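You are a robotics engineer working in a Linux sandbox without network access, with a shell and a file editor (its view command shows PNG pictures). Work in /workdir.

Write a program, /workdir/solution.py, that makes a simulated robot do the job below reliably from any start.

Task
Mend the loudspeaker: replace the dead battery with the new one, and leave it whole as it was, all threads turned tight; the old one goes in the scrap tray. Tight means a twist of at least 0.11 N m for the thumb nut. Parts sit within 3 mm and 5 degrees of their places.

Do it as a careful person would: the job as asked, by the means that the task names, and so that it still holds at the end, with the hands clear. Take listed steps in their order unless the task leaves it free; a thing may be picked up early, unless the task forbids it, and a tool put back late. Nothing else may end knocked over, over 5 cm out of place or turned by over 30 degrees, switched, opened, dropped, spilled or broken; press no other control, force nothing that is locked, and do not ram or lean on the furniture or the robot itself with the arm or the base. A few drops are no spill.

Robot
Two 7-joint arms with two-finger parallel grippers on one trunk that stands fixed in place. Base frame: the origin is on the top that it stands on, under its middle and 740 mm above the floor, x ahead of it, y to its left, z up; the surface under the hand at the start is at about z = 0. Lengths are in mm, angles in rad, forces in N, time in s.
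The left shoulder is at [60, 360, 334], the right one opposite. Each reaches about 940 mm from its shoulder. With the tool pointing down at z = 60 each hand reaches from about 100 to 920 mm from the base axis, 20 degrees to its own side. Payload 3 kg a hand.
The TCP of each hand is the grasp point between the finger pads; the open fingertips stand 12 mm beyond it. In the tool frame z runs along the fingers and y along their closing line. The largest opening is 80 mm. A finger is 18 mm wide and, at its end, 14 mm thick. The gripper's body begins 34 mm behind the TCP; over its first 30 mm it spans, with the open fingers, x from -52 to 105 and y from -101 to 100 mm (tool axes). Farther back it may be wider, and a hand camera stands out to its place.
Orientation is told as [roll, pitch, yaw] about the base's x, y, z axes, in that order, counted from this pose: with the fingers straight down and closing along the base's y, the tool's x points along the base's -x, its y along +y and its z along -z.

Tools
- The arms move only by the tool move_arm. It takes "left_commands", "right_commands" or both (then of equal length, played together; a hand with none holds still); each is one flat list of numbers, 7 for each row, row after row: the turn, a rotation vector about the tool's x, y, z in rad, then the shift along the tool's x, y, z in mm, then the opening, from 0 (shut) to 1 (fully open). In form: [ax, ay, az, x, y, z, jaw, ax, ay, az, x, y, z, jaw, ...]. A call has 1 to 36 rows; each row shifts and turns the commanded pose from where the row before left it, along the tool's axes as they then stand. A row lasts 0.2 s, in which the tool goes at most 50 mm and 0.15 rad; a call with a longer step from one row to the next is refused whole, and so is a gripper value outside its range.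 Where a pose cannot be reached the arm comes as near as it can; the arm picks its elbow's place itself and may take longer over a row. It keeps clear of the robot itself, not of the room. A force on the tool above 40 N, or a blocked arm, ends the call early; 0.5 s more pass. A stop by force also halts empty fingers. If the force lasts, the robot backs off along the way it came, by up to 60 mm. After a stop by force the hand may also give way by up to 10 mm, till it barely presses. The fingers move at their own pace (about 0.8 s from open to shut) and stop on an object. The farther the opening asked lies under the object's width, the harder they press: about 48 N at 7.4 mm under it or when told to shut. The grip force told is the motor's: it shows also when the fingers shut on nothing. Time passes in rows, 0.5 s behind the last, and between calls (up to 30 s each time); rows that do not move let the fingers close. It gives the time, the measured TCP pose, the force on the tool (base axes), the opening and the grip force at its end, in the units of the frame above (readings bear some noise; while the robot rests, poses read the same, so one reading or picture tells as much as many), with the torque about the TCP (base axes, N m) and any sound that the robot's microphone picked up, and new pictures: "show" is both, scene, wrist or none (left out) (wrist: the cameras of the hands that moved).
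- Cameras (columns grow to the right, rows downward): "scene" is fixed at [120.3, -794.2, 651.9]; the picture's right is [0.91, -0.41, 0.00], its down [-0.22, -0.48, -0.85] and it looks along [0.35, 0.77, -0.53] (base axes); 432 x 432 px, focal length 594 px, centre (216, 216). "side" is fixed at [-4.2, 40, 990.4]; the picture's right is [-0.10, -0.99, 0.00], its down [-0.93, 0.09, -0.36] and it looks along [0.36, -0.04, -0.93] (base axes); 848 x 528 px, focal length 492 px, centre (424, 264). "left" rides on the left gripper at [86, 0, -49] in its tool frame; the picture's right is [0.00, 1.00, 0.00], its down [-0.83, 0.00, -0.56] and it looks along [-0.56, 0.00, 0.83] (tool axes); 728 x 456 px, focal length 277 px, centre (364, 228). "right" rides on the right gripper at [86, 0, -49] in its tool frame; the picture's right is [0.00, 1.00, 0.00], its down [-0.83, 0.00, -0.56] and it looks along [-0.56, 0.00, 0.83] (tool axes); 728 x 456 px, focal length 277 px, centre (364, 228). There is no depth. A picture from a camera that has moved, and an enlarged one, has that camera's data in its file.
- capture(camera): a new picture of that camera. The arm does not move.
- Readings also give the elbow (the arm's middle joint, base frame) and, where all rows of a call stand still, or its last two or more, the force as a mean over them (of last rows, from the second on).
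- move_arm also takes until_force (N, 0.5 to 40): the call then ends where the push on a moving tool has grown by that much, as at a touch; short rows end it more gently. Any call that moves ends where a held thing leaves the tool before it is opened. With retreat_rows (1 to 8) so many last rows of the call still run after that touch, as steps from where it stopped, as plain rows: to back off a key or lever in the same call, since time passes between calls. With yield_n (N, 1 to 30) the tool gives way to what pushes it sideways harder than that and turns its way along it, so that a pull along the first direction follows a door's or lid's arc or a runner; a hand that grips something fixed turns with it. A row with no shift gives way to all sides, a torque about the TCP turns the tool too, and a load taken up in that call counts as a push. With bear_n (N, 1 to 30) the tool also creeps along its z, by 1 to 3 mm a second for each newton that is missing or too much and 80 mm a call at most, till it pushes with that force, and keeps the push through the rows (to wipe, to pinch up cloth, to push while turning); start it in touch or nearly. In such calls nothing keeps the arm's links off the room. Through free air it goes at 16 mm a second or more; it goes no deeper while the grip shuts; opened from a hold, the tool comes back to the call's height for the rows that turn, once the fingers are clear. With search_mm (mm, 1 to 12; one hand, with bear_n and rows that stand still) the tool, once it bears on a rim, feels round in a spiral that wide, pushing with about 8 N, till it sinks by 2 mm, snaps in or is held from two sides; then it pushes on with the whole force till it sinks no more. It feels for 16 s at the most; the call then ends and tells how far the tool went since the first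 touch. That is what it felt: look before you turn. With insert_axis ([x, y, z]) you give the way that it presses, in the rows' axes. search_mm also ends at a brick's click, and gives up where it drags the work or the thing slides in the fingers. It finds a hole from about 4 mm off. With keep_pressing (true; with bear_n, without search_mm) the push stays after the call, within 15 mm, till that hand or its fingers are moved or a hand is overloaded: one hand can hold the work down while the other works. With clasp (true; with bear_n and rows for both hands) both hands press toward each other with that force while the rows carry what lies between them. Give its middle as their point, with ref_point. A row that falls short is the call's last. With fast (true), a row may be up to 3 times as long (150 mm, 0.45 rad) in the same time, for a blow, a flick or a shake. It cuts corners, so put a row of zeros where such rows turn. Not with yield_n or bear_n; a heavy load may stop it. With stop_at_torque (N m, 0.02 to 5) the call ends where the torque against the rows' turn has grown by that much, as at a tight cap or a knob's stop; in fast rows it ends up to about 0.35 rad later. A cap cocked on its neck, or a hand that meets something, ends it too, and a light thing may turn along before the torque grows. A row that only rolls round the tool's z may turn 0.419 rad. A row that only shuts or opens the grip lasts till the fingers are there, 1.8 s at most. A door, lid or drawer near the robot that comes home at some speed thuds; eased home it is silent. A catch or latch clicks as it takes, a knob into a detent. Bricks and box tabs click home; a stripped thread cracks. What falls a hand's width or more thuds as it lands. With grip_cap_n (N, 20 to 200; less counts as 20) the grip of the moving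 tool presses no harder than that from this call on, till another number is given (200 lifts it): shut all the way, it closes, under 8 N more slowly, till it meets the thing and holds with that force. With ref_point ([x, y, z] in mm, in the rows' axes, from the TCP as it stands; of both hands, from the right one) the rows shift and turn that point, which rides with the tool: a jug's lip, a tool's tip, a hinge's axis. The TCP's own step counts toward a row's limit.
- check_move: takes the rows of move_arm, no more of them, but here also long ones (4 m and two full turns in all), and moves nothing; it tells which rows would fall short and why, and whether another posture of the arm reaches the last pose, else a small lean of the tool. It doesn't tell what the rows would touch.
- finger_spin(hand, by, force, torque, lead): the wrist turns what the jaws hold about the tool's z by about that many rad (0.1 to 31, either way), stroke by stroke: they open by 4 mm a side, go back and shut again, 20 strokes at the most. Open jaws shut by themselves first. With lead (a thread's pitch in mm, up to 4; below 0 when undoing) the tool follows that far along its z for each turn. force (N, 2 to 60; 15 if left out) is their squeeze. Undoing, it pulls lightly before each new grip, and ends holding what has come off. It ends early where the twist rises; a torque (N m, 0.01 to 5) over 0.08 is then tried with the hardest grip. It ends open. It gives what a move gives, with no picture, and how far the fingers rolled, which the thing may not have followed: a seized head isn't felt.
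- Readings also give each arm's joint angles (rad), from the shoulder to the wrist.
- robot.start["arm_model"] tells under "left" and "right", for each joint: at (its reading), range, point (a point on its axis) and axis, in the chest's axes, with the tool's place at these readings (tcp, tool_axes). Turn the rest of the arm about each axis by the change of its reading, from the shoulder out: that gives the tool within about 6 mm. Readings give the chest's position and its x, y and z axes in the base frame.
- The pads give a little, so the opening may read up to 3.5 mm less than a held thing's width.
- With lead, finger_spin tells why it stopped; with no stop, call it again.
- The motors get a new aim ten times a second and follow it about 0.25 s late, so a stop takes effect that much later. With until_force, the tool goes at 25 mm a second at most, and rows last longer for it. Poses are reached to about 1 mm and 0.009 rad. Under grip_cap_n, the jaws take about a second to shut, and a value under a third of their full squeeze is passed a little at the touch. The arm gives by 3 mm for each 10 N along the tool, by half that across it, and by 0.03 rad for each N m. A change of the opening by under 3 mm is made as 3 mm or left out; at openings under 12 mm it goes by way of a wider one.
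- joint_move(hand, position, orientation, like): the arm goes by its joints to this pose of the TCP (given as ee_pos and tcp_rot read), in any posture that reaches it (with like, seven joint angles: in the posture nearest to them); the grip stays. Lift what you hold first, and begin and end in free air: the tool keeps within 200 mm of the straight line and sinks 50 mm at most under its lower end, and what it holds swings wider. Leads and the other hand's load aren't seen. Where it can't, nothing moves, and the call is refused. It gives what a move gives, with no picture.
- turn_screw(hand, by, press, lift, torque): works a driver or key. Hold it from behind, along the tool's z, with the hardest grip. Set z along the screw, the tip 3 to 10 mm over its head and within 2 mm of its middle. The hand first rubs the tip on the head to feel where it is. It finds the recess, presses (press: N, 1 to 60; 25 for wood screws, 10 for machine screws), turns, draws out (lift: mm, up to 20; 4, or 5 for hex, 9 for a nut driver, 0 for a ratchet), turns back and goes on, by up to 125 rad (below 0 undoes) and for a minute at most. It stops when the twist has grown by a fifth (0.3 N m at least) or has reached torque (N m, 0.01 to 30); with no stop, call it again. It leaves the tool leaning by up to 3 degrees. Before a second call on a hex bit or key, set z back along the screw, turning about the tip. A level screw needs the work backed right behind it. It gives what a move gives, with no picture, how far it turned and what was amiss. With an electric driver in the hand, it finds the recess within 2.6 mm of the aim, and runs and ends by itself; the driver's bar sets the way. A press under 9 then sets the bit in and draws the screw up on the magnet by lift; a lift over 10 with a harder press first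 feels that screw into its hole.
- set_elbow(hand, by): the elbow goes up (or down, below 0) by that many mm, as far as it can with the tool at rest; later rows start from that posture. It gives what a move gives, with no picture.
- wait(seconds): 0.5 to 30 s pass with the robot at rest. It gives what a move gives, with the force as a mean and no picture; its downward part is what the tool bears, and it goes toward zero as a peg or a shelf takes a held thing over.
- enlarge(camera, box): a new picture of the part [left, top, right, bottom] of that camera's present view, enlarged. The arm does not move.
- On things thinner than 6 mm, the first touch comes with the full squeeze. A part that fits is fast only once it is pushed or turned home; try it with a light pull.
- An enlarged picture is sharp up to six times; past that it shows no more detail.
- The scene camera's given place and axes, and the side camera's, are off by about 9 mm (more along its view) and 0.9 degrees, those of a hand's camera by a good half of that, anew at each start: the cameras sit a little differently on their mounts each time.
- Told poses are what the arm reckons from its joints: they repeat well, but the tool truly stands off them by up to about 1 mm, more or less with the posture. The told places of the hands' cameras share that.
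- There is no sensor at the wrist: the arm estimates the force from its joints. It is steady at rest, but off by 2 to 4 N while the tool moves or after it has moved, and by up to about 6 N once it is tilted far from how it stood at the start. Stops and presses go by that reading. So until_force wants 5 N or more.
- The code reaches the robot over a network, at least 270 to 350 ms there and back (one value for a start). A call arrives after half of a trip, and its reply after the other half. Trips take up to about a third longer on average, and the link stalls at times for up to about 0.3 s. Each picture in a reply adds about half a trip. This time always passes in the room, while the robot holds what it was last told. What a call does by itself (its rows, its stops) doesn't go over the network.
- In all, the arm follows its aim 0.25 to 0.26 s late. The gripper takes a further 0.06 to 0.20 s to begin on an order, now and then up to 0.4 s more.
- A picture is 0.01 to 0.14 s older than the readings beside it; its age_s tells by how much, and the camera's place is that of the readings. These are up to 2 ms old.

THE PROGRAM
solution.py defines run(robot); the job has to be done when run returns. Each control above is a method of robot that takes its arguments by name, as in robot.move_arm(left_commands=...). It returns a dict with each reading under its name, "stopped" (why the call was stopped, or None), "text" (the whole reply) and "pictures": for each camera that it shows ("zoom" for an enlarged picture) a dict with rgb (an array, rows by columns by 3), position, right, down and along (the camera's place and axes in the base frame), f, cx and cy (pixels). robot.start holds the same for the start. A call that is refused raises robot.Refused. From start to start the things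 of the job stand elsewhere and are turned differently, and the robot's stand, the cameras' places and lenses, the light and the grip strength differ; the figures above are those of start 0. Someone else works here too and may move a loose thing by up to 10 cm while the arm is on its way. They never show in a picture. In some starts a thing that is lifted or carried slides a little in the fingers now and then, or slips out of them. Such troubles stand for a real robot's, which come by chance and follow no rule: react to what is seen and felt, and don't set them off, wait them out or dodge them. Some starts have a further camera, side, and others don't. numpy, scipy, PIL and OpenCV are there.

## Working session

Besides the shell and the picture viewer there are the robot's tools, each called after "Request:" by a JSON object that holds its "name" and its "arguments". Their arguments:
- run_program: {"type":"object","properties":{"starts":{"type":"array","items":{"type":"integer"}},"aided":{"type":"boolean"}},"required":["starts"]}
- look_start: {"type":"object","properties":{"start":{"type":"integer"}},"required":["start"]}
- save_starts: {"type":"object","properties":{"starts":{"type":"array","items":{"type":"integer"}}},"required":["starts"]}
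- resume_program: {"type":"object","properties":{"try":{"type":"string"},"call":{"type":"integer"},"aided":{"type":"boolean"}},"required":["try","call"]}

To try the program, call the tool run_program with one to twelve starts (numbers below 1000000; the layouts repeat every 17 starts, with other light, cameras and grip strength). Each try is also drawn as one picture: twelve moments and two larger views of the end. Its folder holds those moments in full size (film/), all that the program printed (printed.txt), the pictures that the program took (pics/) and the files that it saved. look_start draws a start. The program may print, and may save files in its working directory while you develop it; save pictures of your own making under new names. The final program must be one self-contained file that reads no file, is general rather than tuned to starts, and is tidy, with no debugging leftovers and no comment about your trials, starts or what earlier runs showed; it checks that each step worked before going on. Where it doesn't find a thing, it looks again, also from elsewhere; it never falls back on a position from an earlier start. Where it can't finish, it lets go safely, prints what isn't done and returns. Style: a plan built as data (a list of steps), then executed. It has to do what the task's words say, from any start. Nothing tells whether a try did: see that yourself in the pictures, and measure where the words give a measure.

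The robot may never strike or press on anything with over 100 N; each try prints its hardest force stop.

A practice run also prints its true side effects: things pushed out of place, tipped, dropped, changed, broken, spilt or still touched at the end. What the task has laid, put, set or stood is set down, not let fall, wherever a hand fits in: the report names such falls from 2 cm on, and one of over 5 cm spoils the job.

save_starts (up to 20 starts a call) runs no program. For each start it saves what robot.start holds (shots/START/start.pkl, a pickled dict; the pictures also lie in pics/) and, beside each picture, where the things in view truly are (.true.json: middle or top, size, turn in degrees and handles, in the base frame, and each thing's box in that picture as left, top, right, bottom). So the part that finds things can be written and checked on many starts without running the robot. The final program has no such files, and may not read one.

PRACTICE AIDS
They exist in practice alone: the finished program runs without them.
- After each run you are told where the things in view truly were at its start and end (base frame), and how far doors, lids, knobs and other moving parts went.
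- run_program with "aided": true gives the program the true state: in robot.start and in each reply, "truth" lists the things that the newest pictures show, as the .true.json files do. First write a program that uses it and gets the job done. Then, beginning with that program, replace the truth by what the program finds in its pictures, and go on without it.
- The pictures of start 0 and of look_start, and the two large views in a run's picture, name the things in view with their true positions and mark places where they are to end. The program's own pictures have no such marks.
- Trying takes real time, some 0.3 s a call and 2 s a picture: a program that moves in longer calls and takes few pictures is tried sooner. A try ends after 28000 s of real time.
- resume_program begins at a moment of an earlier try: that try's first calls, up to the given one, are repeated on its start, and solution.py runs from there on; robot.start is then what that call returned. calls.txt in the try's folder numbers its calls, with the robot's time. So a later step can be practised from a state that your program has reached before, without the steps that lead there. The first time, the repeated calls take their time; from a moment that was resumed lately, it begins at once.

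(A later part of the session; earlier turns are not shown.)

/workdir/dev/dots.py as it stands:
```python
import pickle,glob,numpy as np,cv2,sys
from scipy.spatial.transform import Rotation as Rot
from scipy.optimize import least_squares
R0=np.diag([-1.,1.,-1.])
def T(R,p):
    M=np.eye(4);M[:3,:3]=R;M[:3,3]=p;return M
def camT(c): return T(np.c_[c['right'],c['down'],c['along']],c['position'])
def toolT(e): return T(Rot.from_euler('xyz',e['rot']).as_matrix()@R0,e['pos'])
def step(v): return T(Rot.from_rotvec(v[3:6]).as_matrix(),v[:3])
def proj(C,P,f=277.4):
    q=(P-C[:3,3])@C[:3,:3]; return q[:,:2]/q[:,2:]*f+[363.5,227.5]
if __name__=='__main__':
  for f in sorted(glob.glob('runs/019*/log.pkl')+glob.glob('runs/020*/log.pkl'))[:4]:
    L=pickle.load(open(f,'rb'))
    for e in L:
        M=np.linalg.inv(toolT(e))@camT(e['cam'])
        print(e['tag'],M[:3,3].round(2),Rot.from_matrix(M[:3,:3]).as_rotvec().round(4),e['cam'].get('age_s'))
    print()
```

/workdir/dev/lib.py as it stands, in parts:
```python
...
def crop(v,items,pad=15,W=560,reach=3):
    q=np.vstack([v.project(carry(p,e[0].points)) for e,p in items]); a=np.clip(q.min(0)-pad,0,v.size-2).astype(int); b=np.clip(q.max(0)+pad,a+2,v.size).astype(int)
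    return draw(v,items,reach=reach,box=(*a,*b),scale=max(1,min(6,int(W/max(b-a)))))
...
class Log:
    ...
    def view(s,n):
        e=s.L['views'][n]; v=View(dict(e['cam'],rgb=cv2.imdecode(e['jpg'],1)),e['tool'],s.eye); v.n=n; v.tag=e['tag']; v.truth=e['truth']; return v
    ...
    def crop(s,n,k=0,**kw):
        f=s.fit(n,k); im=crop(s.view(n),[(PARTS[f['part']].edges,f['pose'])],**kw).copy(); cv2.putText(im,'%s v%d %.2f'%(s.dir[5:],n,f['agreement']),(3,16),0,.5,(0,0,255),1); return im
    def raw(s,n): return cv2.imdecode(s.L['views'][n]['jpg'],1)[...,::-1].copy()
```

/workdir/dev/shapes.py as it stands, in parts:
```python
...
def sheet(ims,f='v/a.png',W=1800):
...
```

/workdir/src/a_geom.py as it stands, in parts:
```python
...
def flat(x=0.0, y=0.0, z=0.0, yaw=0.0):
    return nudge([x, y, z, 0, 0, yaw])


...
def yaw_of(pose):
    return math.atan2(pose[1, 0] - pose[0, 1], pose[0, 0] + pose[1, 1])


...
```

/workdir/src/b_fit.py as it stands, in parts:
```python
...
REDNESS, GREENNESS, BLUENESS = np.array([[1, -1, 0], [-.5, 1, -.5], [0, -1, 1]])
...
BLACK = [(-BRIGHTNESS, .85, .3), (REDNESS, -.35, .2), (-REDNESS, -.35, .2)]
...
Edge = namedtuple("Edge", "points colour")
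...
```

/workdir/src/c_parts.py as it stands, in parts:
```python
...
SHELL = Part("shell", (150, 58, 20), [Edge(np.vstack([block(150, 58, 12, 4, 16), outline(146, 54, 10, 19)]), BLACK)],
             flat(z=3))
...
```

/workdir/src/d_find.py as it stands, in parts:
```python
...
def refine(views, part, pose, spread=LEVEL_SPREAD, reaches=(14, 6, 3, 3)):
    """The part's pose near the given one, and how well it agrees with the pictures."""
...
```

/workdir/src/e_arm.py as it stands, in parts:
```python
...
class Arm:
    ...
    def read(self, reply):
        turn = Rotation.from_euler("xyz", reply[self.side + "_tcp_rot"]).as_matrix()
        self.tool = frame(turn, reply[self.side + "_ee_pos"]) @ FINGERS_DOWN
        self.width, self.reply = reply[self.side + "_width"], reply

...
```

```bash
cd /workdir/runs && cut -c1-230 025_start35/out.txt | tail -45; cat ../dev/lib.py
```

```text
     spot v7 scrap tray (216.7 -170.5 -0.0 | 133.0 t0.0)
     spot v7 new battery (151.6 119.8 -0.0 | 38.4 t0.0)
#12 t49 remove>take_out>inspect_speaker>look_from>look (268.1 79.2 104.7 | 89.6 t0.2) d[0.2, -0.9, -0.3] F[-0.2, -0.6, -0.3] Tz0.02 w79.9 q0.1
     fit v8 cover (267.9 80.1 19.0 | -90.1 t0.0) -> (267.8 80.1 19.0 | -90.2 t0.0) a1.00 TRUE [268.0, 80.0] -90.0 0 z19.0
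#13 t53 remove>take_out>grasp (268.7 79.4 44.5 | 89.7 t0.3) d[0.9, -0.7, -0.5] F[-1.2, 0.4, 0.2] Tz0.23 w67.9 q0.1
#14 t55 remove>take_out>grasp>look (268.4 79.4 44.5 | 89.7 t0.4) d[0.6, -0.7, -0.5] F[-1.7, 0.2, 0.3] Tz0.24 w57.4 q0.1
     fit v9 cover (267.8 80.1 19.0 | -90.2 t0.0) -> (268.3 79.9 19.0 | -90.1 t0.0) a0.92 TRUE [268.0, 80.0] -90.0 0 z19.0
     fit v9 cover (268.3 79.9 19.0 | -90.1 t0.0) -> (268.3 79.9 19.0 | -90.1 t0.1) a0.92 TRUE [268.0, 80.0] -90.0 0 z19.0
#15 t58 remove>unclip (269.1 79.4 45.0 | 89.7 t0.7) d[-6.7, -0.7, 0.0] F[-19.5, -2.7, 5.3] Tz0.02 w57.4 q0.1
#16 t58 remove>unclip (269.4 79.2 45.2 | 89.7 t0.9) d[-6.4, -0.9, -1.8] F[-17.1, 1.4, -0.8] Tz0.05 w57.4 q0.1
#17 t60 remove>unclip (269.4 79.2 45.2 | 89.7 t0.9) d[-6.4, -0.9, -2.8] F[-16.9, 1.8, -1.3] Tz0.02 w57.4 q0.1
#18 t60 remove>unclip (269.5 79.2 45.2 | 89.7 t1.0) d[-6.3, -0.9, -3.8] F[-16.5, 2.8, -3.7] Tz0.04 w57.4 q0.1
#19 t62 remove>unclip (271.0 79.5 48.6 | 90.0 t0.6) d[-4.8, -0.6, -1.4] F[-14.6, 0.6, 1.5] Tz0.05 w57.4 q0.1 heard: pop
#20 t63 remove>unclip (268.5 79.5 49.7 | 89.7 t0.4) d[0.7, -0.6, -0.3] F[-1.4, 0.9, -0.3] Tz0.01 w57.4 q0.1
#21 t67 remove>lay_aside>lower>look_from>look (295.7 289.5 79.8 | 89.6 t0.5) d[0.6, -0.0, -0.7] F[-0.7, 0.5, -0.4] Tz0.21 w4.8 q0.1 stopped in row 17: the held thing left the tool; the commanded pose is now the measured one
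While trying to take off the cover: the cover slipped out of the fingers.
#22 t73 survey>look_from>look (288.0 -16.3 359.9 | 90.2 t17.2) d[0.2, -0.4, -0.1] F[-0.6, 1.1, -0.5] Tz0.13 w79.7 q0.0
     spot v10 scrap tray (217.2 -170.1 -0.0 | 133.0 t0.0)
     spot v10 new battery (152.3 118.9 -0.0 | 38.3 t0.0)
     spot v10 cover (182.0 310.3 -0.0 | -101.9 t0.0)
     grip 0 True
#23 t78 remove>inspect>look_from>look (182.1 310.4 397.3 | 78.0 t0.2) d[0.1, 0.1, 311.3] F[0.2, 0.6, -0.2] Tz0.00 w79.7 q0.2 right hand out of reach, approached as far as the arm can: row 14 (row 14: the arm would meet the other a
While trying to take off the cover: a pose was out of reach.
#24 t82 survey>look_from>look (288.6 -15.8 358.9 | 90.0 t16.9) d[0.8, 0.1, -1.1] F[-0.5, -0.6, 0.5] Tz0.11 w79.7 q0.0
     spot v11 scrap tray (216.5 -170.3 -0.0 | 132.6 t0.0)
     spot v11 new battery (151.6 119.8 -0.0 | 38.3 t0.0)
     spot v11 cover (181.3 310.6 -0.0 | -101.9 t0.0)
     grip 0 True
#25 t86 remove>inspect>look_from>look (180.6 310.3 399.7 | 78.2 t0.1) d[-0.7, -0.3, 313.7] F[-0.1, 0.3, 0.0] Tz0.13 w79.7 q0.2 right hand out of reach, approached as far as the arm can: row 14 (row 14: the arm would meet the other
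While trying to take off the cover: a pose was out of reach.
#26 t90 survey>look_from>look (288.0 -16.0 359.2 | 90.0 t17.2) d[0.2, -0.1, -0.8] F[0.6, 0.4, 0.2] Tz0.00 w79.7 q0.1
     spot v12 scrap tray (216.7 -169.8 -0.0 | 133.2 t0.0)
     spot v12 new battery (151.8 120.0 -0.0 | 37.7 t0.0)
     spot v12 cover (181.5 311.3 -0.0 | -101.9 t0.0)
     grip 0 True
#27 t95 remove>inspect>look_from>look (181.7 311.3 399.4 | 78.0 t0.2) d[0.2, 0.0, 313.4] F[-0.8, -0.5, -0.7] Tz0.14 w79.7 q0.2 right hand out of reach, approached as far as the arm can: row 14 (row 14: the arm would meet the other
While trying to take off the cover: a pose was out of reach.
#28 t98 survey>look_from>look (288.4 -15.8 357.5 | 90.1 t16.9) d[0.6, 0.1, -2.5] F[-0.1, -0.1, 0.4] Tz0.25 w79.7 q0.1
     spot v13 scrap tray (216.8 -170.1 -0.0 | 132.9 t0.0)
     spot v13 new battery (151.8 119.9 -0.0 | 37.9 t0.0)
     spot v13 cover (181.3 310.8 -0.0 | -101.9 t0.0)
     grip 0 True
#29 t103 remove>inspect>look_from>look (181.0 310.8 399.3 | 78.1 t0.3) d[-0.3, 0.0, 313.3] F[0.1, 1.1, -0.9] Tz0.05 w79.7 q0.2 right hand out of reach, approached as far as the arm can: row 14 (row 14: the arm would meet the other
While trying to take off the cover: a pose was out of reach.
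Not done: take off the cover; unscrew the right nut; unscrew the left nut; take out the driver plate; take out the board; put the dead battery in the scrap tray; put in the new battery; put back the board; put back the driver plat
import sys,time,pickle,glob,os; sys.path.insert(0,'dev')
exec(''.join(open('src/'+f).read() for f in sorted(os.listdir('src')) if f[0] in 'abcdefg'))
import dots
np.set_printoptions(suppress=True,linewidth=170,legacy='1.25')
NOM=frame(Rotation.from_rotvec([-0.468,-0.468,1.5196]).as_matrix(),[86.0,0,-48.3])
_c=open('dev/cal.py').read(); exec(_c[_c.index('def draw'):_c.index('def shapefit')])
_c=open('dev/shapes.py').read(); exec(_c[_c.index('def joint'):_c.rindex('if __name__')])
def crop(v,items,pad=15,W=560,reach=3):
    q=np.vstack([v.project(carry(p,e[0].points)) for e,p in items]); a=np.clip(q.min(0)-pad,0,v.size-2).astype(int); b=np.clip(q.max(0)+pad,a+2,v.size).astype(int)
    return draw(v,items,reach=reach,box=(*a,*b),scale=max(1,min(6,int(W/max(b-a)))))
def survey_set(f):
    L=pickle.load(open(f,'rb')); eye=Eye(L[0]['cam'],dots.toolT(L[0]))
    mk=lambda e:View(dict(e['cam'],rgb=e['rgb']),dots.toolT(e),eye)
    v=mk(L[1]); eye.learn_table(v); V=[mk(e) for e in L]
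    T={o['name']:flat(*o['centre'][:2],o['foot_top_z'][0],np.radians(o['yaw'])) for e in L for o in e['truth'] if 'centre' in o}
    cov=eye.calibrate(V[3:],T['grille cover'])
    return V,T,cov
SETS=sorted(glob.glob('runs/019*/log.pkl')+glob.glob('runs/02[01]*/log.pkl'))
PARTS={p.name:p for p in (COVER,*NUTS,PLATE,BOARD,DEAD_CELL,NEW_CELL,SHELL,TRAY)}
class Log:
    def __init__(s,run):
        s.dir=glob.glob('runs/'+run+'*')[0] if not os.path.isdir('runs/'+run) else 'runs/'+run
        s.L=pickle.load(open(s.dir+'/log.pkl','rb')); s.eye=Eye.__new__(Eye); s.eye.mount=s.L['mount']; s.eye.table_colour=s.L['table']; s.fits=s.L['fits']
    def view(s,n):
        e=s.L['views'][n]; v=View(dict(e['cam'],rgb=cv2.imdecode(e['jpg'],1)),e['tool'],s.eye); v.n=n; v.tag=e['tag']; v.truth=e['truth']; return v
    def fit(s,n,k=0): return [f for f in s.fits if f['view']==n][k]
    def crop(s,n,k=0,**kw):
        f=s.fit(n,k); im=crop(s.view(n),[(PARTS[f['part']].edges,f['pose'])],**kw).copy(); cv2.putText(im,'%s v%d %.2f'%(s.dir[5:],n,f['agreement']),(3,16),0,.5,(0,0,255),1); return im
    def raw(s,n): return cv2.imdecode(s.L['views'][n]['jpg'],1)[...,::-1].copy()
```

```bash
cd /workdir/runs && grep -h "fit .* shell" 025_start*/out.txt | cut -c1-200
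```

```text
     fit v43 shell (318.6 80.3 3.0 | -89.9 t0.0) -> (317.7 79.8 3.0 | -90.1 t0.0) a0.79 TRUE [318.0, 80.0] -90.0 0 z3.0
     fit v50 shell (317.7 79.8 3.0 | -90.1 t0.0) -> (316.2 80.4 3.0 | -92.1 t0.0) a0.50 TRUE [318.0, 80.0] -90.0 0 z3.0
     fit v52 shell (317.7 79.8 3.0 | -90.1 t0.0) -> (316.3 80.5 3.0 | -92.1 t0.0) a0.49 TRUE [318.0, 80.0] -90.0 0 z3.0
     fit v54 shell (317.7 79.8 3.0 | -90.1 t0.0) -> (316.4 80.7 3.0 | -92.0 t0.0) a0.49 TRUE [318.0, 80.0] -90.0 0 z3.0
     fit v56 shell (317.7 79.8 3.0 | -90.1 t0.0) -> (317.7 80.2 3.0 | -90.1 t0.0) a0.79 TRUE [318.0, 80.0] -90.0 0 z3.0
     fit v60 shell (317.7 80.2 3.0 | -90.1 t0.0) -> (316.1 81.0 3.0 | -92.2 t0.0) a0.49 TRUE [318.0, 80.0] -90.0 0 z3.0
     fit v43 shell (318.1 130.8 3.0 | -90.0 t0.0) -> (316.1 131.4 3.0 | -92.1 t0.0) a0.42 TRUE [318.0, 130.0] -90.0 0 z3.0
     fit v45 shell (318.1 130.8 3.0 | -90.0 t0.0) -> (320.0 131.1 3.0 | -87.8 t0.0) a0.45 TRUE [318.0, 130.0] -90.0 0 z3.0
     fit v47 shell (318.1 130.8 3.0 | -90.0 t0.0) -> (316.1 131.2 3.0 | -92.3 t0.0) a0.45 TRUE [318.0, 130.0] -90.0 0 z3.0
     fit v49 shell (318.1 130.8 3.0 | -90.0 t0.0) -> (318.1 131.0 3.0 | -90.0 t0.0) a0.62 TRUE [318.0, 130.0] -90.0 0 z3.0
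     fit v56 shell (318.1 131.0 3.0 | -90.0 t0.0) -> (318.1 130.5 3.0 | -90.0 t0.0) a0.65 TRUE [318.0, 130.0] -90.0 0 z3.0
     fit v62 shell (318.1 130.5 3.0 | -90.0 t0.0) -> (317.9 130.4 3.0 | -90.1 t0.0) a0.86 TRUE [318.0, 130.0] -90.0 0 z3.0
     fit v43 shell (268.2 80.2 3.0 | -89.6 t0.0) -> (267.5 79.8 3.0 | -90.3 t0.0) a0.82 TRUE [268.0, 80.0] -90.0 0 z3.0
     fit v53 shell (267.5 79.8 3.0 | -90.3 t0.0) -> (267.5 80.4 3.0 | -90.2 t0.0) a0.75 TRUE [268.0, 80.0] -90.0 0 z3.0
     fit v59 shell (267.5 80.4 3.0 | -90.2 t0.0) -> (267.6 80.4 3.0 | -90.2 t0.0) a0.74 TRUE [268.0, 80.0] -90.0 0 z3.0
     fit v43 shell (318.0 130.0 3.0 | -89.6 t0.0) -> (317.8 130.3 3.0 | -90.1 t0.0) a0.89 TRUE [318.0, 130.0] -90.0 0 z3.0
     fit v53 shell (317.8 130.3 3.0 | -90.1 t0.0) -> (318.1 130.5 3.0 | -89.9 t0.0) a0.67 TRUE [318.0, 130.0] -90.0 0 z3.0
     fit v59 shell (318.1 130.5 3.0 | -89.9 t0.0) -> (318.3 130.1 3.0 | -90.0 t0.0) a0.96 TRUE [318.0, 130.0] -90.0 0 z3.0
     fit v43 shell (318.1 130.2 3.0 | -89.6 t0.0) -> (319.5 130.4 3.0 | -87.6 t0.0) a0.48 TRUE [318.0, 130.0] -90.0 0 z3.0
     fit v45 shell (318.1 130.2 3.0 | -89.6 t0.0) -> (317.8 130.4 3.0 | -89.8 t0.0) a0.50 TRUE [318.0, 130.0] -90.0 0 z3.0
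     fit v47 shell (318.1 130.2 3.0 | -89.6 t0.0) -> (319.8 130.5 3.0 | -87.5 t0.0) a0.42 TRUE [318.0, 130.0] -90.0 0 z3.0
     fit v49 shell (318.1 130.2 3.0 | -89.6 t0.0) -> (315.8 130.6 3.0 | -92.0 t0.0) a0.45 TRUE [318.0, 130.0] -90.0 0 z3.0
     fit v51 shell (318.1 130.2 3.0 | -89.6 t0.0) -> (317.4 130.3 3.0 | -89.8 t0.0) a0.65 TRUE [318.0, 130.0] -90.0 0 z3.0
     fit v58 shell (317.4 130.3 3.0 | -89.8 t0.0) -> (316.1 131.4 3.0 | -91.9 t0.0) a0.50 TRUE [318.0, 131.0] -90.0 0 z3.0
     fit v60 shell (317.4 130.3 3.0 | -89.8 t0.0) -> (315.6 130.9 3.0 | -92.2 t0.0) a0.45 TRUE [318.0, 131.0] -90.0 0 z3.0
     fit v62 shell (317.4 130.3 3.0 | -89.8 t0.0) -> (315.9 131.3 3.0 | -92.0 t0.0) a0.47 TRUE [318.0, 131.0] -90.0 0 z3.0
     fit v64 shell (317.4 130.3 3.0 | -89.8 t0.0) -> (317.7 130.7 3.0 | -90.0 t0.0) a0.79 TRUE [318.0, 131.0] -90.0 0 z3.0
     fit v70 shell (317.7 130.7 3.0 | -90.0 t0.0) -> (318.0 130.7 3.0 | -90.0 t0.0) a0.81 TRUE [318.0, 131.0] -90.0 0 z3.0
     fit v74 shell (318.0 130.7 3.0 | -90.0 t0.0) -> (317.8 130.6 3.0 | -90.1 t0.0) a0.96 TRUE [318.0, 131.0] -90.0 0 z3.0
     fit v43 shell (318.6 131.0 3.0 | -89.9 t0.0) -> (319.9 130.4 3.0 | -87.9 t0.0) a0.41 TRUE [318.0, 130.0] -90.0 0 z3.0
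     fit v45 shell (318.6 131.0 3.0 | -89.9 t0.0) -> (318.1 130.0 3.0 | -89.9 t0.0) a0.71 TRUE [318.0, 130.0] -90.0 0 z3.0
     fit v52 shell (318.1 130.0 3.0 | -89.9 t0.0) -> (316.6 130.4 3.0 | -92.1 t0.0) a0.46 TRUE [318.0, 130.0] -90.0 0 z3.0
     fit v54 shell (318.1 130.0 3.0 | -89.9 t0.0) -> (318.0 130.1 3.0 | -90.0 t0.0) a0.94 TRUE [318.0, 130.0] -90.0 0 z3.0
     fit v60 shell (318.0 130.1 3.0 | -90.0 t0.0) -> (318.0 129.6 3.0 | -90.0 t0.0) a0.82 TRUE [318.0, 130.0] -90.0 0 z3.0
```

```bash
cd /workdir && cat > dev/q.py <<'E'
exec(open('dev/lib.py').read())
ims=[]
for r,n in (('025_start36',50),('025_start37',43),('025_start45',47),('025_start43',43)):
    L=Log(r); ims.append(L.crop(n,pad=40,W=800))
sheet(ims)
E
python dev/q.py; grep -n "def sheet" -A12 dev/*.py | head -30; grep -h "would meet" runs/025_start35/printed.txt runs/025_start35/calls.txt | head -3; tail -3 runs/025_start35/calls.txt | cut -c1-600; sed -n '/#23/p' runs/025_start35/out.txt
```

```text
dev/shapes.py:26:def sheet(ims,f='v/a.png',W=1800):
dev/shapes.py-27-    rows=[[]]
dev/shapes.py-28-    for im in ims:
dev/shapes.py-29-        if sum(i.shape[1] for i in rows[-1])+im.shape[1]>W: rows.append([])
dev/shapes.py-30-        rows[-1].append(im)
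dev/shapes.py-31-    out=[]
dev/shapes.py-32-    for r in rows:
dev/shapes.py-33-        h=max(i.shape[0] for i in r); R=np.zeros((h,W,3),np.uint8); x=0
dev/shapes.py-34-        for i in r: R[:i.shape[0],x:x+i.shape[1]]=i; x+=i.shape[1]
dev/shapes.py-35-        out.append(R)
dev/shapes.py-36-    cv2.imwrite(f,np.vstack(out))
dev/shapes.py-37-if __name__=='__main__':
dev/shapes.py-38-    S=lambda z:flat(317.3,29.8,z,-QUARTER)
27 94.6 s move_arm
28 98.4 s move_arm
29 103.0 s move_arm
#23 t78 remove>inspect>look_from>look (182.1 310.4 397.3 | 78.0 t0.2) d[0.1, 0.1, 311.3] F[0.2, 0.6, -0.2] Tz0.00 w79.7 q0.2 right hand out of reach, approached as far as the arm can: row 14 (row 14: the arm would meet the other arm; short by 18.0 mm and 0.0 rad)
```

View /workdir/v/a.png

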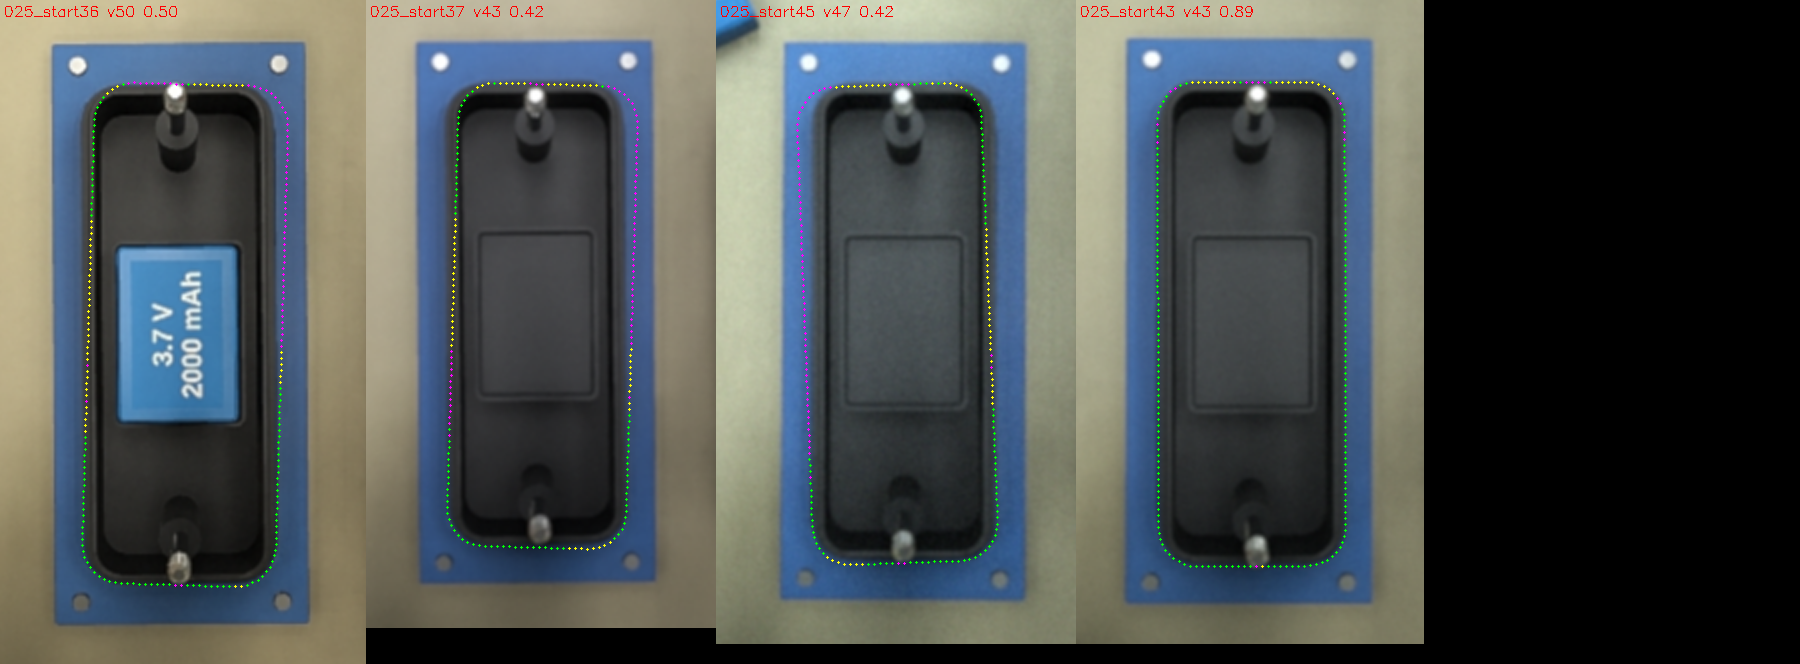

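```bash
cd /workdir && cat > dev/t_shell.py <<'E'
exec(open('dev/lib.py').read())
import itertools
pts=SHELL.edges[0].points
data=[]
for d in sorted(glob.glob('runs/025*')):
    L=Log(d[5:])
    for f in L.fits:
        if f['part']=='shell':
            v=L.view(f['view']); t=[o for o in v.truth if 'shell' in o['name']][0]
            data.append((d[9:],v,f['prior'],t))
for name,col in (('black',BLACK),('dull .65',[(REDNESS-BLUENESS,-.65,.25)]),('dull .75',[(REDNESS-BLUENESS,-.75,.25)]),('dull .85',[(REDNESS-BLUENESS,-.85,.25)])):
    SHELL.edges=[Edge(pts,col)]; R=[]
    for d,v,prior,t in data:
        p,a=refine([v],SHELL,prior@flat(1,-1.5,0,.01)); R.append([*(p[:2,3]-t['centre'][:2]),np.degrees(yaw_of(p))-t['yaw'],a])
    R=np.array(R); print(name,'mean',R.mean(0).round(2),'sd',R.std(0).round(2),'max',np.abs(R[:,:3]).max(0).round(2),'amin',R[:,3].min().round(2))
E
python dev/t_shell.py
```

```text
black mean [-1.06  0.37 -1.08  0.63] sd [0.94 0.45 1.04 0.18] max [2.36 1.42 2.35] amin 0.41
dull .65 mean [-0.12  0.02 -0.    1.  ] sd [0.21 0.37 0.13 0.  ] max [0.53 0.71 0.28] amin 0.99
dull .75 mean [-0.12  0.02  0.    1.  ] sd [0.21 0.37 0.13 0.  ] max [0.53 0.72 0.28] amin 0.99
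dull .85 mean [-0.1   0.03  0.03  0.95] sd [0.21 0.37 0.14 0.04] max [0.51 0.72 0.29] amin 0.86
```

```bash
cd /workdir/runs && grep -n -B8 -A28 "dead battery slipped" 025_start39/out.txt | cut -c1-200; echo; grep -n -B6 -A25 "plate slipped" 025_start45/out.txt | cut -c1-200
```

```text
176-     spot v36 board (489.5 -24.8 -0.0 | -90.1 t0.0)
177-#101 t361 scrap>take_out>inspect_speaker>look_from>look (317.6 229.8 96.0 | 90.0 t0.3) d[0.0, 0.9, 0.7] F[1.0, 1.4, -1.1] Tz-0.07 w80.0 q0.2
178-     fit v37 dead battery (317.6 228.9 18.0 | -89.7 t0.0) -> (317.3 228.9 18.0 | -89.7 t0.0) a0.87 TRUE [317.0, 229.0] -90.0 0 z18.0
179-#102 t366 scrap>take_out>grasp (316.6 229.7 35.3 | 90.0 t0.3) d[-0.7, 0.8, -0.0] F[1.6, 0.1, 0.3] Tz-0.12 w43.9 q0.1
180-#103 t367 scrap>take_out>grasp>look (316.9 229.6 35.5 | 90.0 t0.3) d[-0.4, 0.7, 0.2] F[3.0, 0.8, 0.5] Tz-0.12 w32.8 q0.1
181-     fit v38 dead battery (317.3 228.9 18.0 | -89.7 t0.0) -> (317.0 228.8 18.0 | -90.2 t0.0) a0.54 TRUE [317.0, 230.0] -90.0 0 z18.0
182-     fit v38 dead battery (317.0 228.8 18.0 | -90.2 t0.0) -> (316.9 228.6 18.1 | -90.1 t0.2) a0.54 TRUE [317.0, 230.0] -90.0 0 z18.0
183-#104 t372 scrap>look_from>look (264.3 -35.3 91.4 | 57.7 t0.7) d[-0.8, 1.1, -0.1] F[1.2, 0.9, 0.4] Tz-0.08 w0.0 q0.1 stopped in row 20: the held thing left the tool; the commanded pose is now the m
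184:While trying to put the dead battery in the scrap tray: the dead battery slipped out of the fingers.
185-#105 t378 survey>look_from>look (337.8 132.9 359.9 | 90.1 t17.0) d[0.2, 0.0, -0.1] F[1.5, 1.2, 0.8] Tz-0.09 w80.0 q0.1
186-     spot v39 scrap tray NOT SEEN
187-     spot v39 new battery (147.9 47.7 -0.0 | 160.4 t0.0)
188-     spot v39 cover (399.6 -8.4 -0.0 | -90.1 t0.0)
189-     spot v39 right nut (189.3 125.7 -0.0 | 179.9 t0.0)
190-     spot v39 left nut (235.0 65.6 -0.0 | 0.1 t0.0)
191-     spot v39 driver plate (262.8 366.2 -0.0 | 0.3 t0.0)
192-     spot v39 board (489.3 -24.6 -0.0 | -90.1 t0.0)
193-     spot v39 dead battery NOT SEEN
194-     grip 0 True
195-#106 t384 scrap>fetch>inspect>look_from>look (263.5 -35.5 77.3 | 57.6 t0.2) d[-0.3, 0.5, 0.0] F[0.8, 0.2, 0.7] Tz-0.06 w80.0 q0.1
196-     fit v40 dead battery (263.8 -36.0 0.0 | -122.5 t0.0) -> (264.5 -34.4 0.0 | -122.6 t0.0) a0.74 TRUE [263.0, -37.0] -122.0 0 z4.0
197-     grip 0 True
198-#107 t388 scrap>fetch>grasp (264.9 -34.3 17.3 | 57.6 t0.2) d[0.4, 0.1, -0.0] F[0.6, 0.4, -0.2] Tz-0.13 w43.9 q0.0
199-#108 t390 scrap>fetch>grasp>look (264.8 -34.4 17.4 | 57.6 t0.2) d[0.3, 0.0, 0.1] F[0.7, 0.7, -0.2] Tz-0.13 w33.0 q0.0
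200-     fit v41 dead battery (264.5 -34.4 0.0 | -122.6 t0.0) -> (264.4 -33.5 0.0 | -123.4 t0.0) a0.28 TRUE [263.0, -37.0] -122.0 0 z4.0
201-#109 t391 scrap>fetch>grasp (264.8 -34.4 17.3 | 57.6 t0.2) d[0.3, 0.0, -0.0] F[0.6, 0.4, -0.4] Tz-0.13 w43.9 q0.0
202-While trying to put the dead battery in the scrap tray: the fingers missed the dead battery.
203-#110 t397 survey>look_from>look (337.4 133.3 359.4 | 90.1 t17.1) d[-0.2, 0.4, -0.6] F[0.8, -0.5, 1.1] Tz-0.17 w80.0 q0.2
204-     spot v42 scrap tray NOT SEEN
205-     spot v42 new battery (147.6 47.7 -0.0 | 160.3 t0.0)
206-     spot v42 cover (399.4 -8.4 -0.0 | -90.1 t0.0)
207-     spot v42 right nut (189.2 125.7 -0.0 | 179.9 t0.0)
208-     spot v42 left nut (234.9 65.5 -0.0 | 0.1 t0.0)
209-     spot v42 driver plate (262.9 365.9 -0.0 | 0.4 t0.0)
210-     spot v42 board (489.2 -25.0 -0.0 | -90.0 t0.0)
211-     spot v42 dead battery NOT SEEN
212-     grip 0 True

336-     grip 0 True
337-#145 t525 fit>bring>fetch>grasp (190.4 -39.1 20.9 | 90.2 t0.3) d[0.4, 0.1, -0.1] F[2.0, -1.8, 0.8] Tz0.07 w56.0 q0.0
338-#146 t527 fit>bring>fetch>grasp>look (190.3 -39.2 21.0 | 90.2 t0.3) d[0.3, -0.0, -0.0] F[1.7, -1.6, 0.9] Tz0.01 w45.4 q0.0
339-     fit v72 driver plate (190.0 -39.2 0.0 | -89.7 t0.0) -> (190.2 -39.5 0.0 | -89.8 t0.0) a0.81 TRUE [190.0, -40.0] -90.0 0 z0.0
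340-     fit v72 driver plate (190.2 -39.5 0.0 | -89.8 t0.0) -> (190.2 -39.8 0.4 | -89.8 t0.2) a0.83 TRUE [190.0, -40.0] -90.0 0 z0.0
341-#147 t529 fit>insert>lower>look_from>look (190.0 -38.5 59.5 | 90.2 t0.2) d[-128.1, -169.4, -13.5] F[0.8, -0.7, -0.9] Tz-0.21 w9.8 q0.3 stopped in row 4: the held thing left the tool; the commanded
342:While trying to put back the driver plate: the driver plate slipped out of the fingers.
343-#148 t535 survey>look_from>look (338.6 34.7 360.4 | 90.0 t17.0) d[0.6, 0.0, 0.4] F[-0.1, -1.9, 1.6] Tz-0.21 w79.8 q0.4
344-     spot v73 scrap tray (299.0 -104.7 0.0 | 101.2 t0.0)
345-     spot v73 cover (206.4 126.5 -0.0 | -90.0 t0.0)
346-     spot v73 right nut (311.9 319.8 -0.0 | -180.0 t0.0)
347-     spot v73 left nut (371.2 321.3 -0.0 | -180.0 t0.0)
348-     spot v73 driver plate (190.7 -39.2 -0.0 | -89.5 t0.0)
349-#149 t540 fit>bring>inspect_speaker>look_from>look (318.5 173.5 103.0 | 90.1 t34.4) d[0.6, -0.2, 0.0] F[0.7, -0.3, -0.4] Tz-0.02 w79.8 q0.4
350-     fit v74 shell (318.0 130.7 3.0 | -90.0 t0.0) -> (317.8 130.6 3.0 | -90.1 t0.0) a0.96 TRUE [318.0, 131.0] -90.0 0 z3.0
351-     grip 0 True
352-#150 t543 fit>bring>fetch>inspect>look_from>look (190.8 -40.1 81.2 | 90.6 t0.0) d[0.1, -0.9, 0.2] F[1.0, 0.3, 0.7] Tz0.02 w79.8 q0.6
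353-     fit v75 driver plate (190.7 -39.2 -0.0 | -89.5 t0.0) -> (190.5 -39.5 0.0 | -89.6 t0.0) a1.00 TRUE [191.0, -40.0] -90.0 0 z0.0
354-     grip 0 True
355-#151 t547 fit>bring>fetch>grasp (190.8 -40.1 21.3 | 90.5 t0.0) d[0.3, -0.6, 0.3] F[1.1, -0.7, -0.4] Tz-0.13 w55.8 q0.1
356-#152 t549 fit>bring>fetch>grasp>look (190.8 -40.3 21.4 | 90.5 t0.0) d[0.3, -0.8, 0.4] F[1.1, -0.9, -0.9] Tz-0.11 w45.4 q0.1
357-     fit v76 driver plate (190.5 -39.5 0.0 | -89.6 t0.0) -> (190.7 -39.9 0.0 | -89.7 t0.0) a0.76 TRUE [191.0, -40.0] -90.0 0 z0.0
358-     fit v76 driver plate (190.7 -39.9 0.0 | -89.7 t0.0) -> (190.7 -40.4 0.5 | -89.7 t0.1) a0.83 TRUE [191.0, -40.0] -90.0 0 z0.0
359-#153 t554 fit>insert>lower>look_from>look (317.5 130.1 72.8 | 90.1 t0.3) d[-0.4, -0.2, -0.6] F[0.9, -0.5, -1.0] Tz0.05 w45.4 q0.5
360-     fit v77 driver plate (317.3 129.9 51.9 | -90.0 t0.3) -> (317.3 129.8 52.0 | -90.0 t0.3) a0.79 TRUE [318.0, 130.0] -90.0 0 z51.0
361-     fit v77 driver plate (317.3 129.9 51.9 | -90.0 t0.3) -> (317.3 129.9 51.9 | -90.0 t0.3) a0.79 TRUE [318.0, 130.0] -90.0 0 z51.0
362-#154 t558 fit>insert>lower (318.4 130.9 51.8 | 90.1 t0.1) d[0.5, 0.6, 4.6] F[0.7, -0.2, 0.3] Tz-0.09 w45.4 q0.4 stopped in row 14: TOUCH
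363-     gap -0.4
364-#155 t560 fit>let_go (318.1 130.4 51.8 | 90.1 t0.1) d[0.2, 0.1, -0.0] F[0.7, -1.4, -0.6] Tz-0.10 w55.4 q0.4
365-#156 t562 fit>inspect_speaker>look_from>look (317.5 130.3 111.4 | 90.2 t0.3) d[-0.3, -0.3, -0.4] F[1.4, -1.2, -1.0] Tz-0.20 w80.0 q0.5
366-     fit v78 driver plate (317.8 130.6 30.8 | -90.1 t0.0) -> (318.0 130.6 30.8 | -90.0 t0.0) a0.92 TRUE [318.0, 131.0] -90.0 0 z31.0
367-== screw the right nut tight
```

```bash
cd /workdir && ls runs/025_start35 runs/025_start35/film; cat runs/025_start35/printed.txt | head; python - <<'E'
exec(open('dev/lib.py').read())
L=Log('025_start35')
ims=[L.raw(10)]
for f in sorted(glob.glob('runs/025_start35/film/*'))[6:]:
    im=cv2.imread(f); ims.append(im)
print([i.shape for i in ims])
sheet(ims)
for n in (9,10,11): print(n,[(o['name'],o['centre'],o['yaw']) for o in L.view(n).truth if 'cover' in o['name']])
E
```

```text
runs/025_start35:
calls.txt
film
film.png
log.pkl
out.txt
pics
printed.txt
solution.py

runs/025_start35/film:
00_0s.png
01_5s.png
02_23s.png
03_30s.png
04_36s.png
05_49s.png
06_55s.png
07_67s.png
08_73s.png
09_82s.png
10_98s.png
11_103s.png
While trying to take off the cover: the cover slipped out of the fingers.
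While trying to take off the cover: a pose was out of reach.
While trying to take off the cover: a pose was out of reach.
While trying to take off the cover: a pose was out of reach.
While trying to take off the cover: a pose was out of reach.
Not done: take off the cover; unscrew the right nut; unscrew the left nut; take out the driver plate; take out the board; put the dead battery in the scrap tray cpu 7
[(456, 728, 3), (400, 640, 3), (400, 640, 3), (400, 640, 3), (400, 640, 3), (400, 640, 3), (400, 640, 3)]
9 [('grille cover', [268.0, 80.0, 40.0], -90.0)]
10 [('grille cover', [181.0, 308.0, 21.0], -102.0)]
11 [('grille cover', [181.0, 308.0, 21.0], -102.0)]
```

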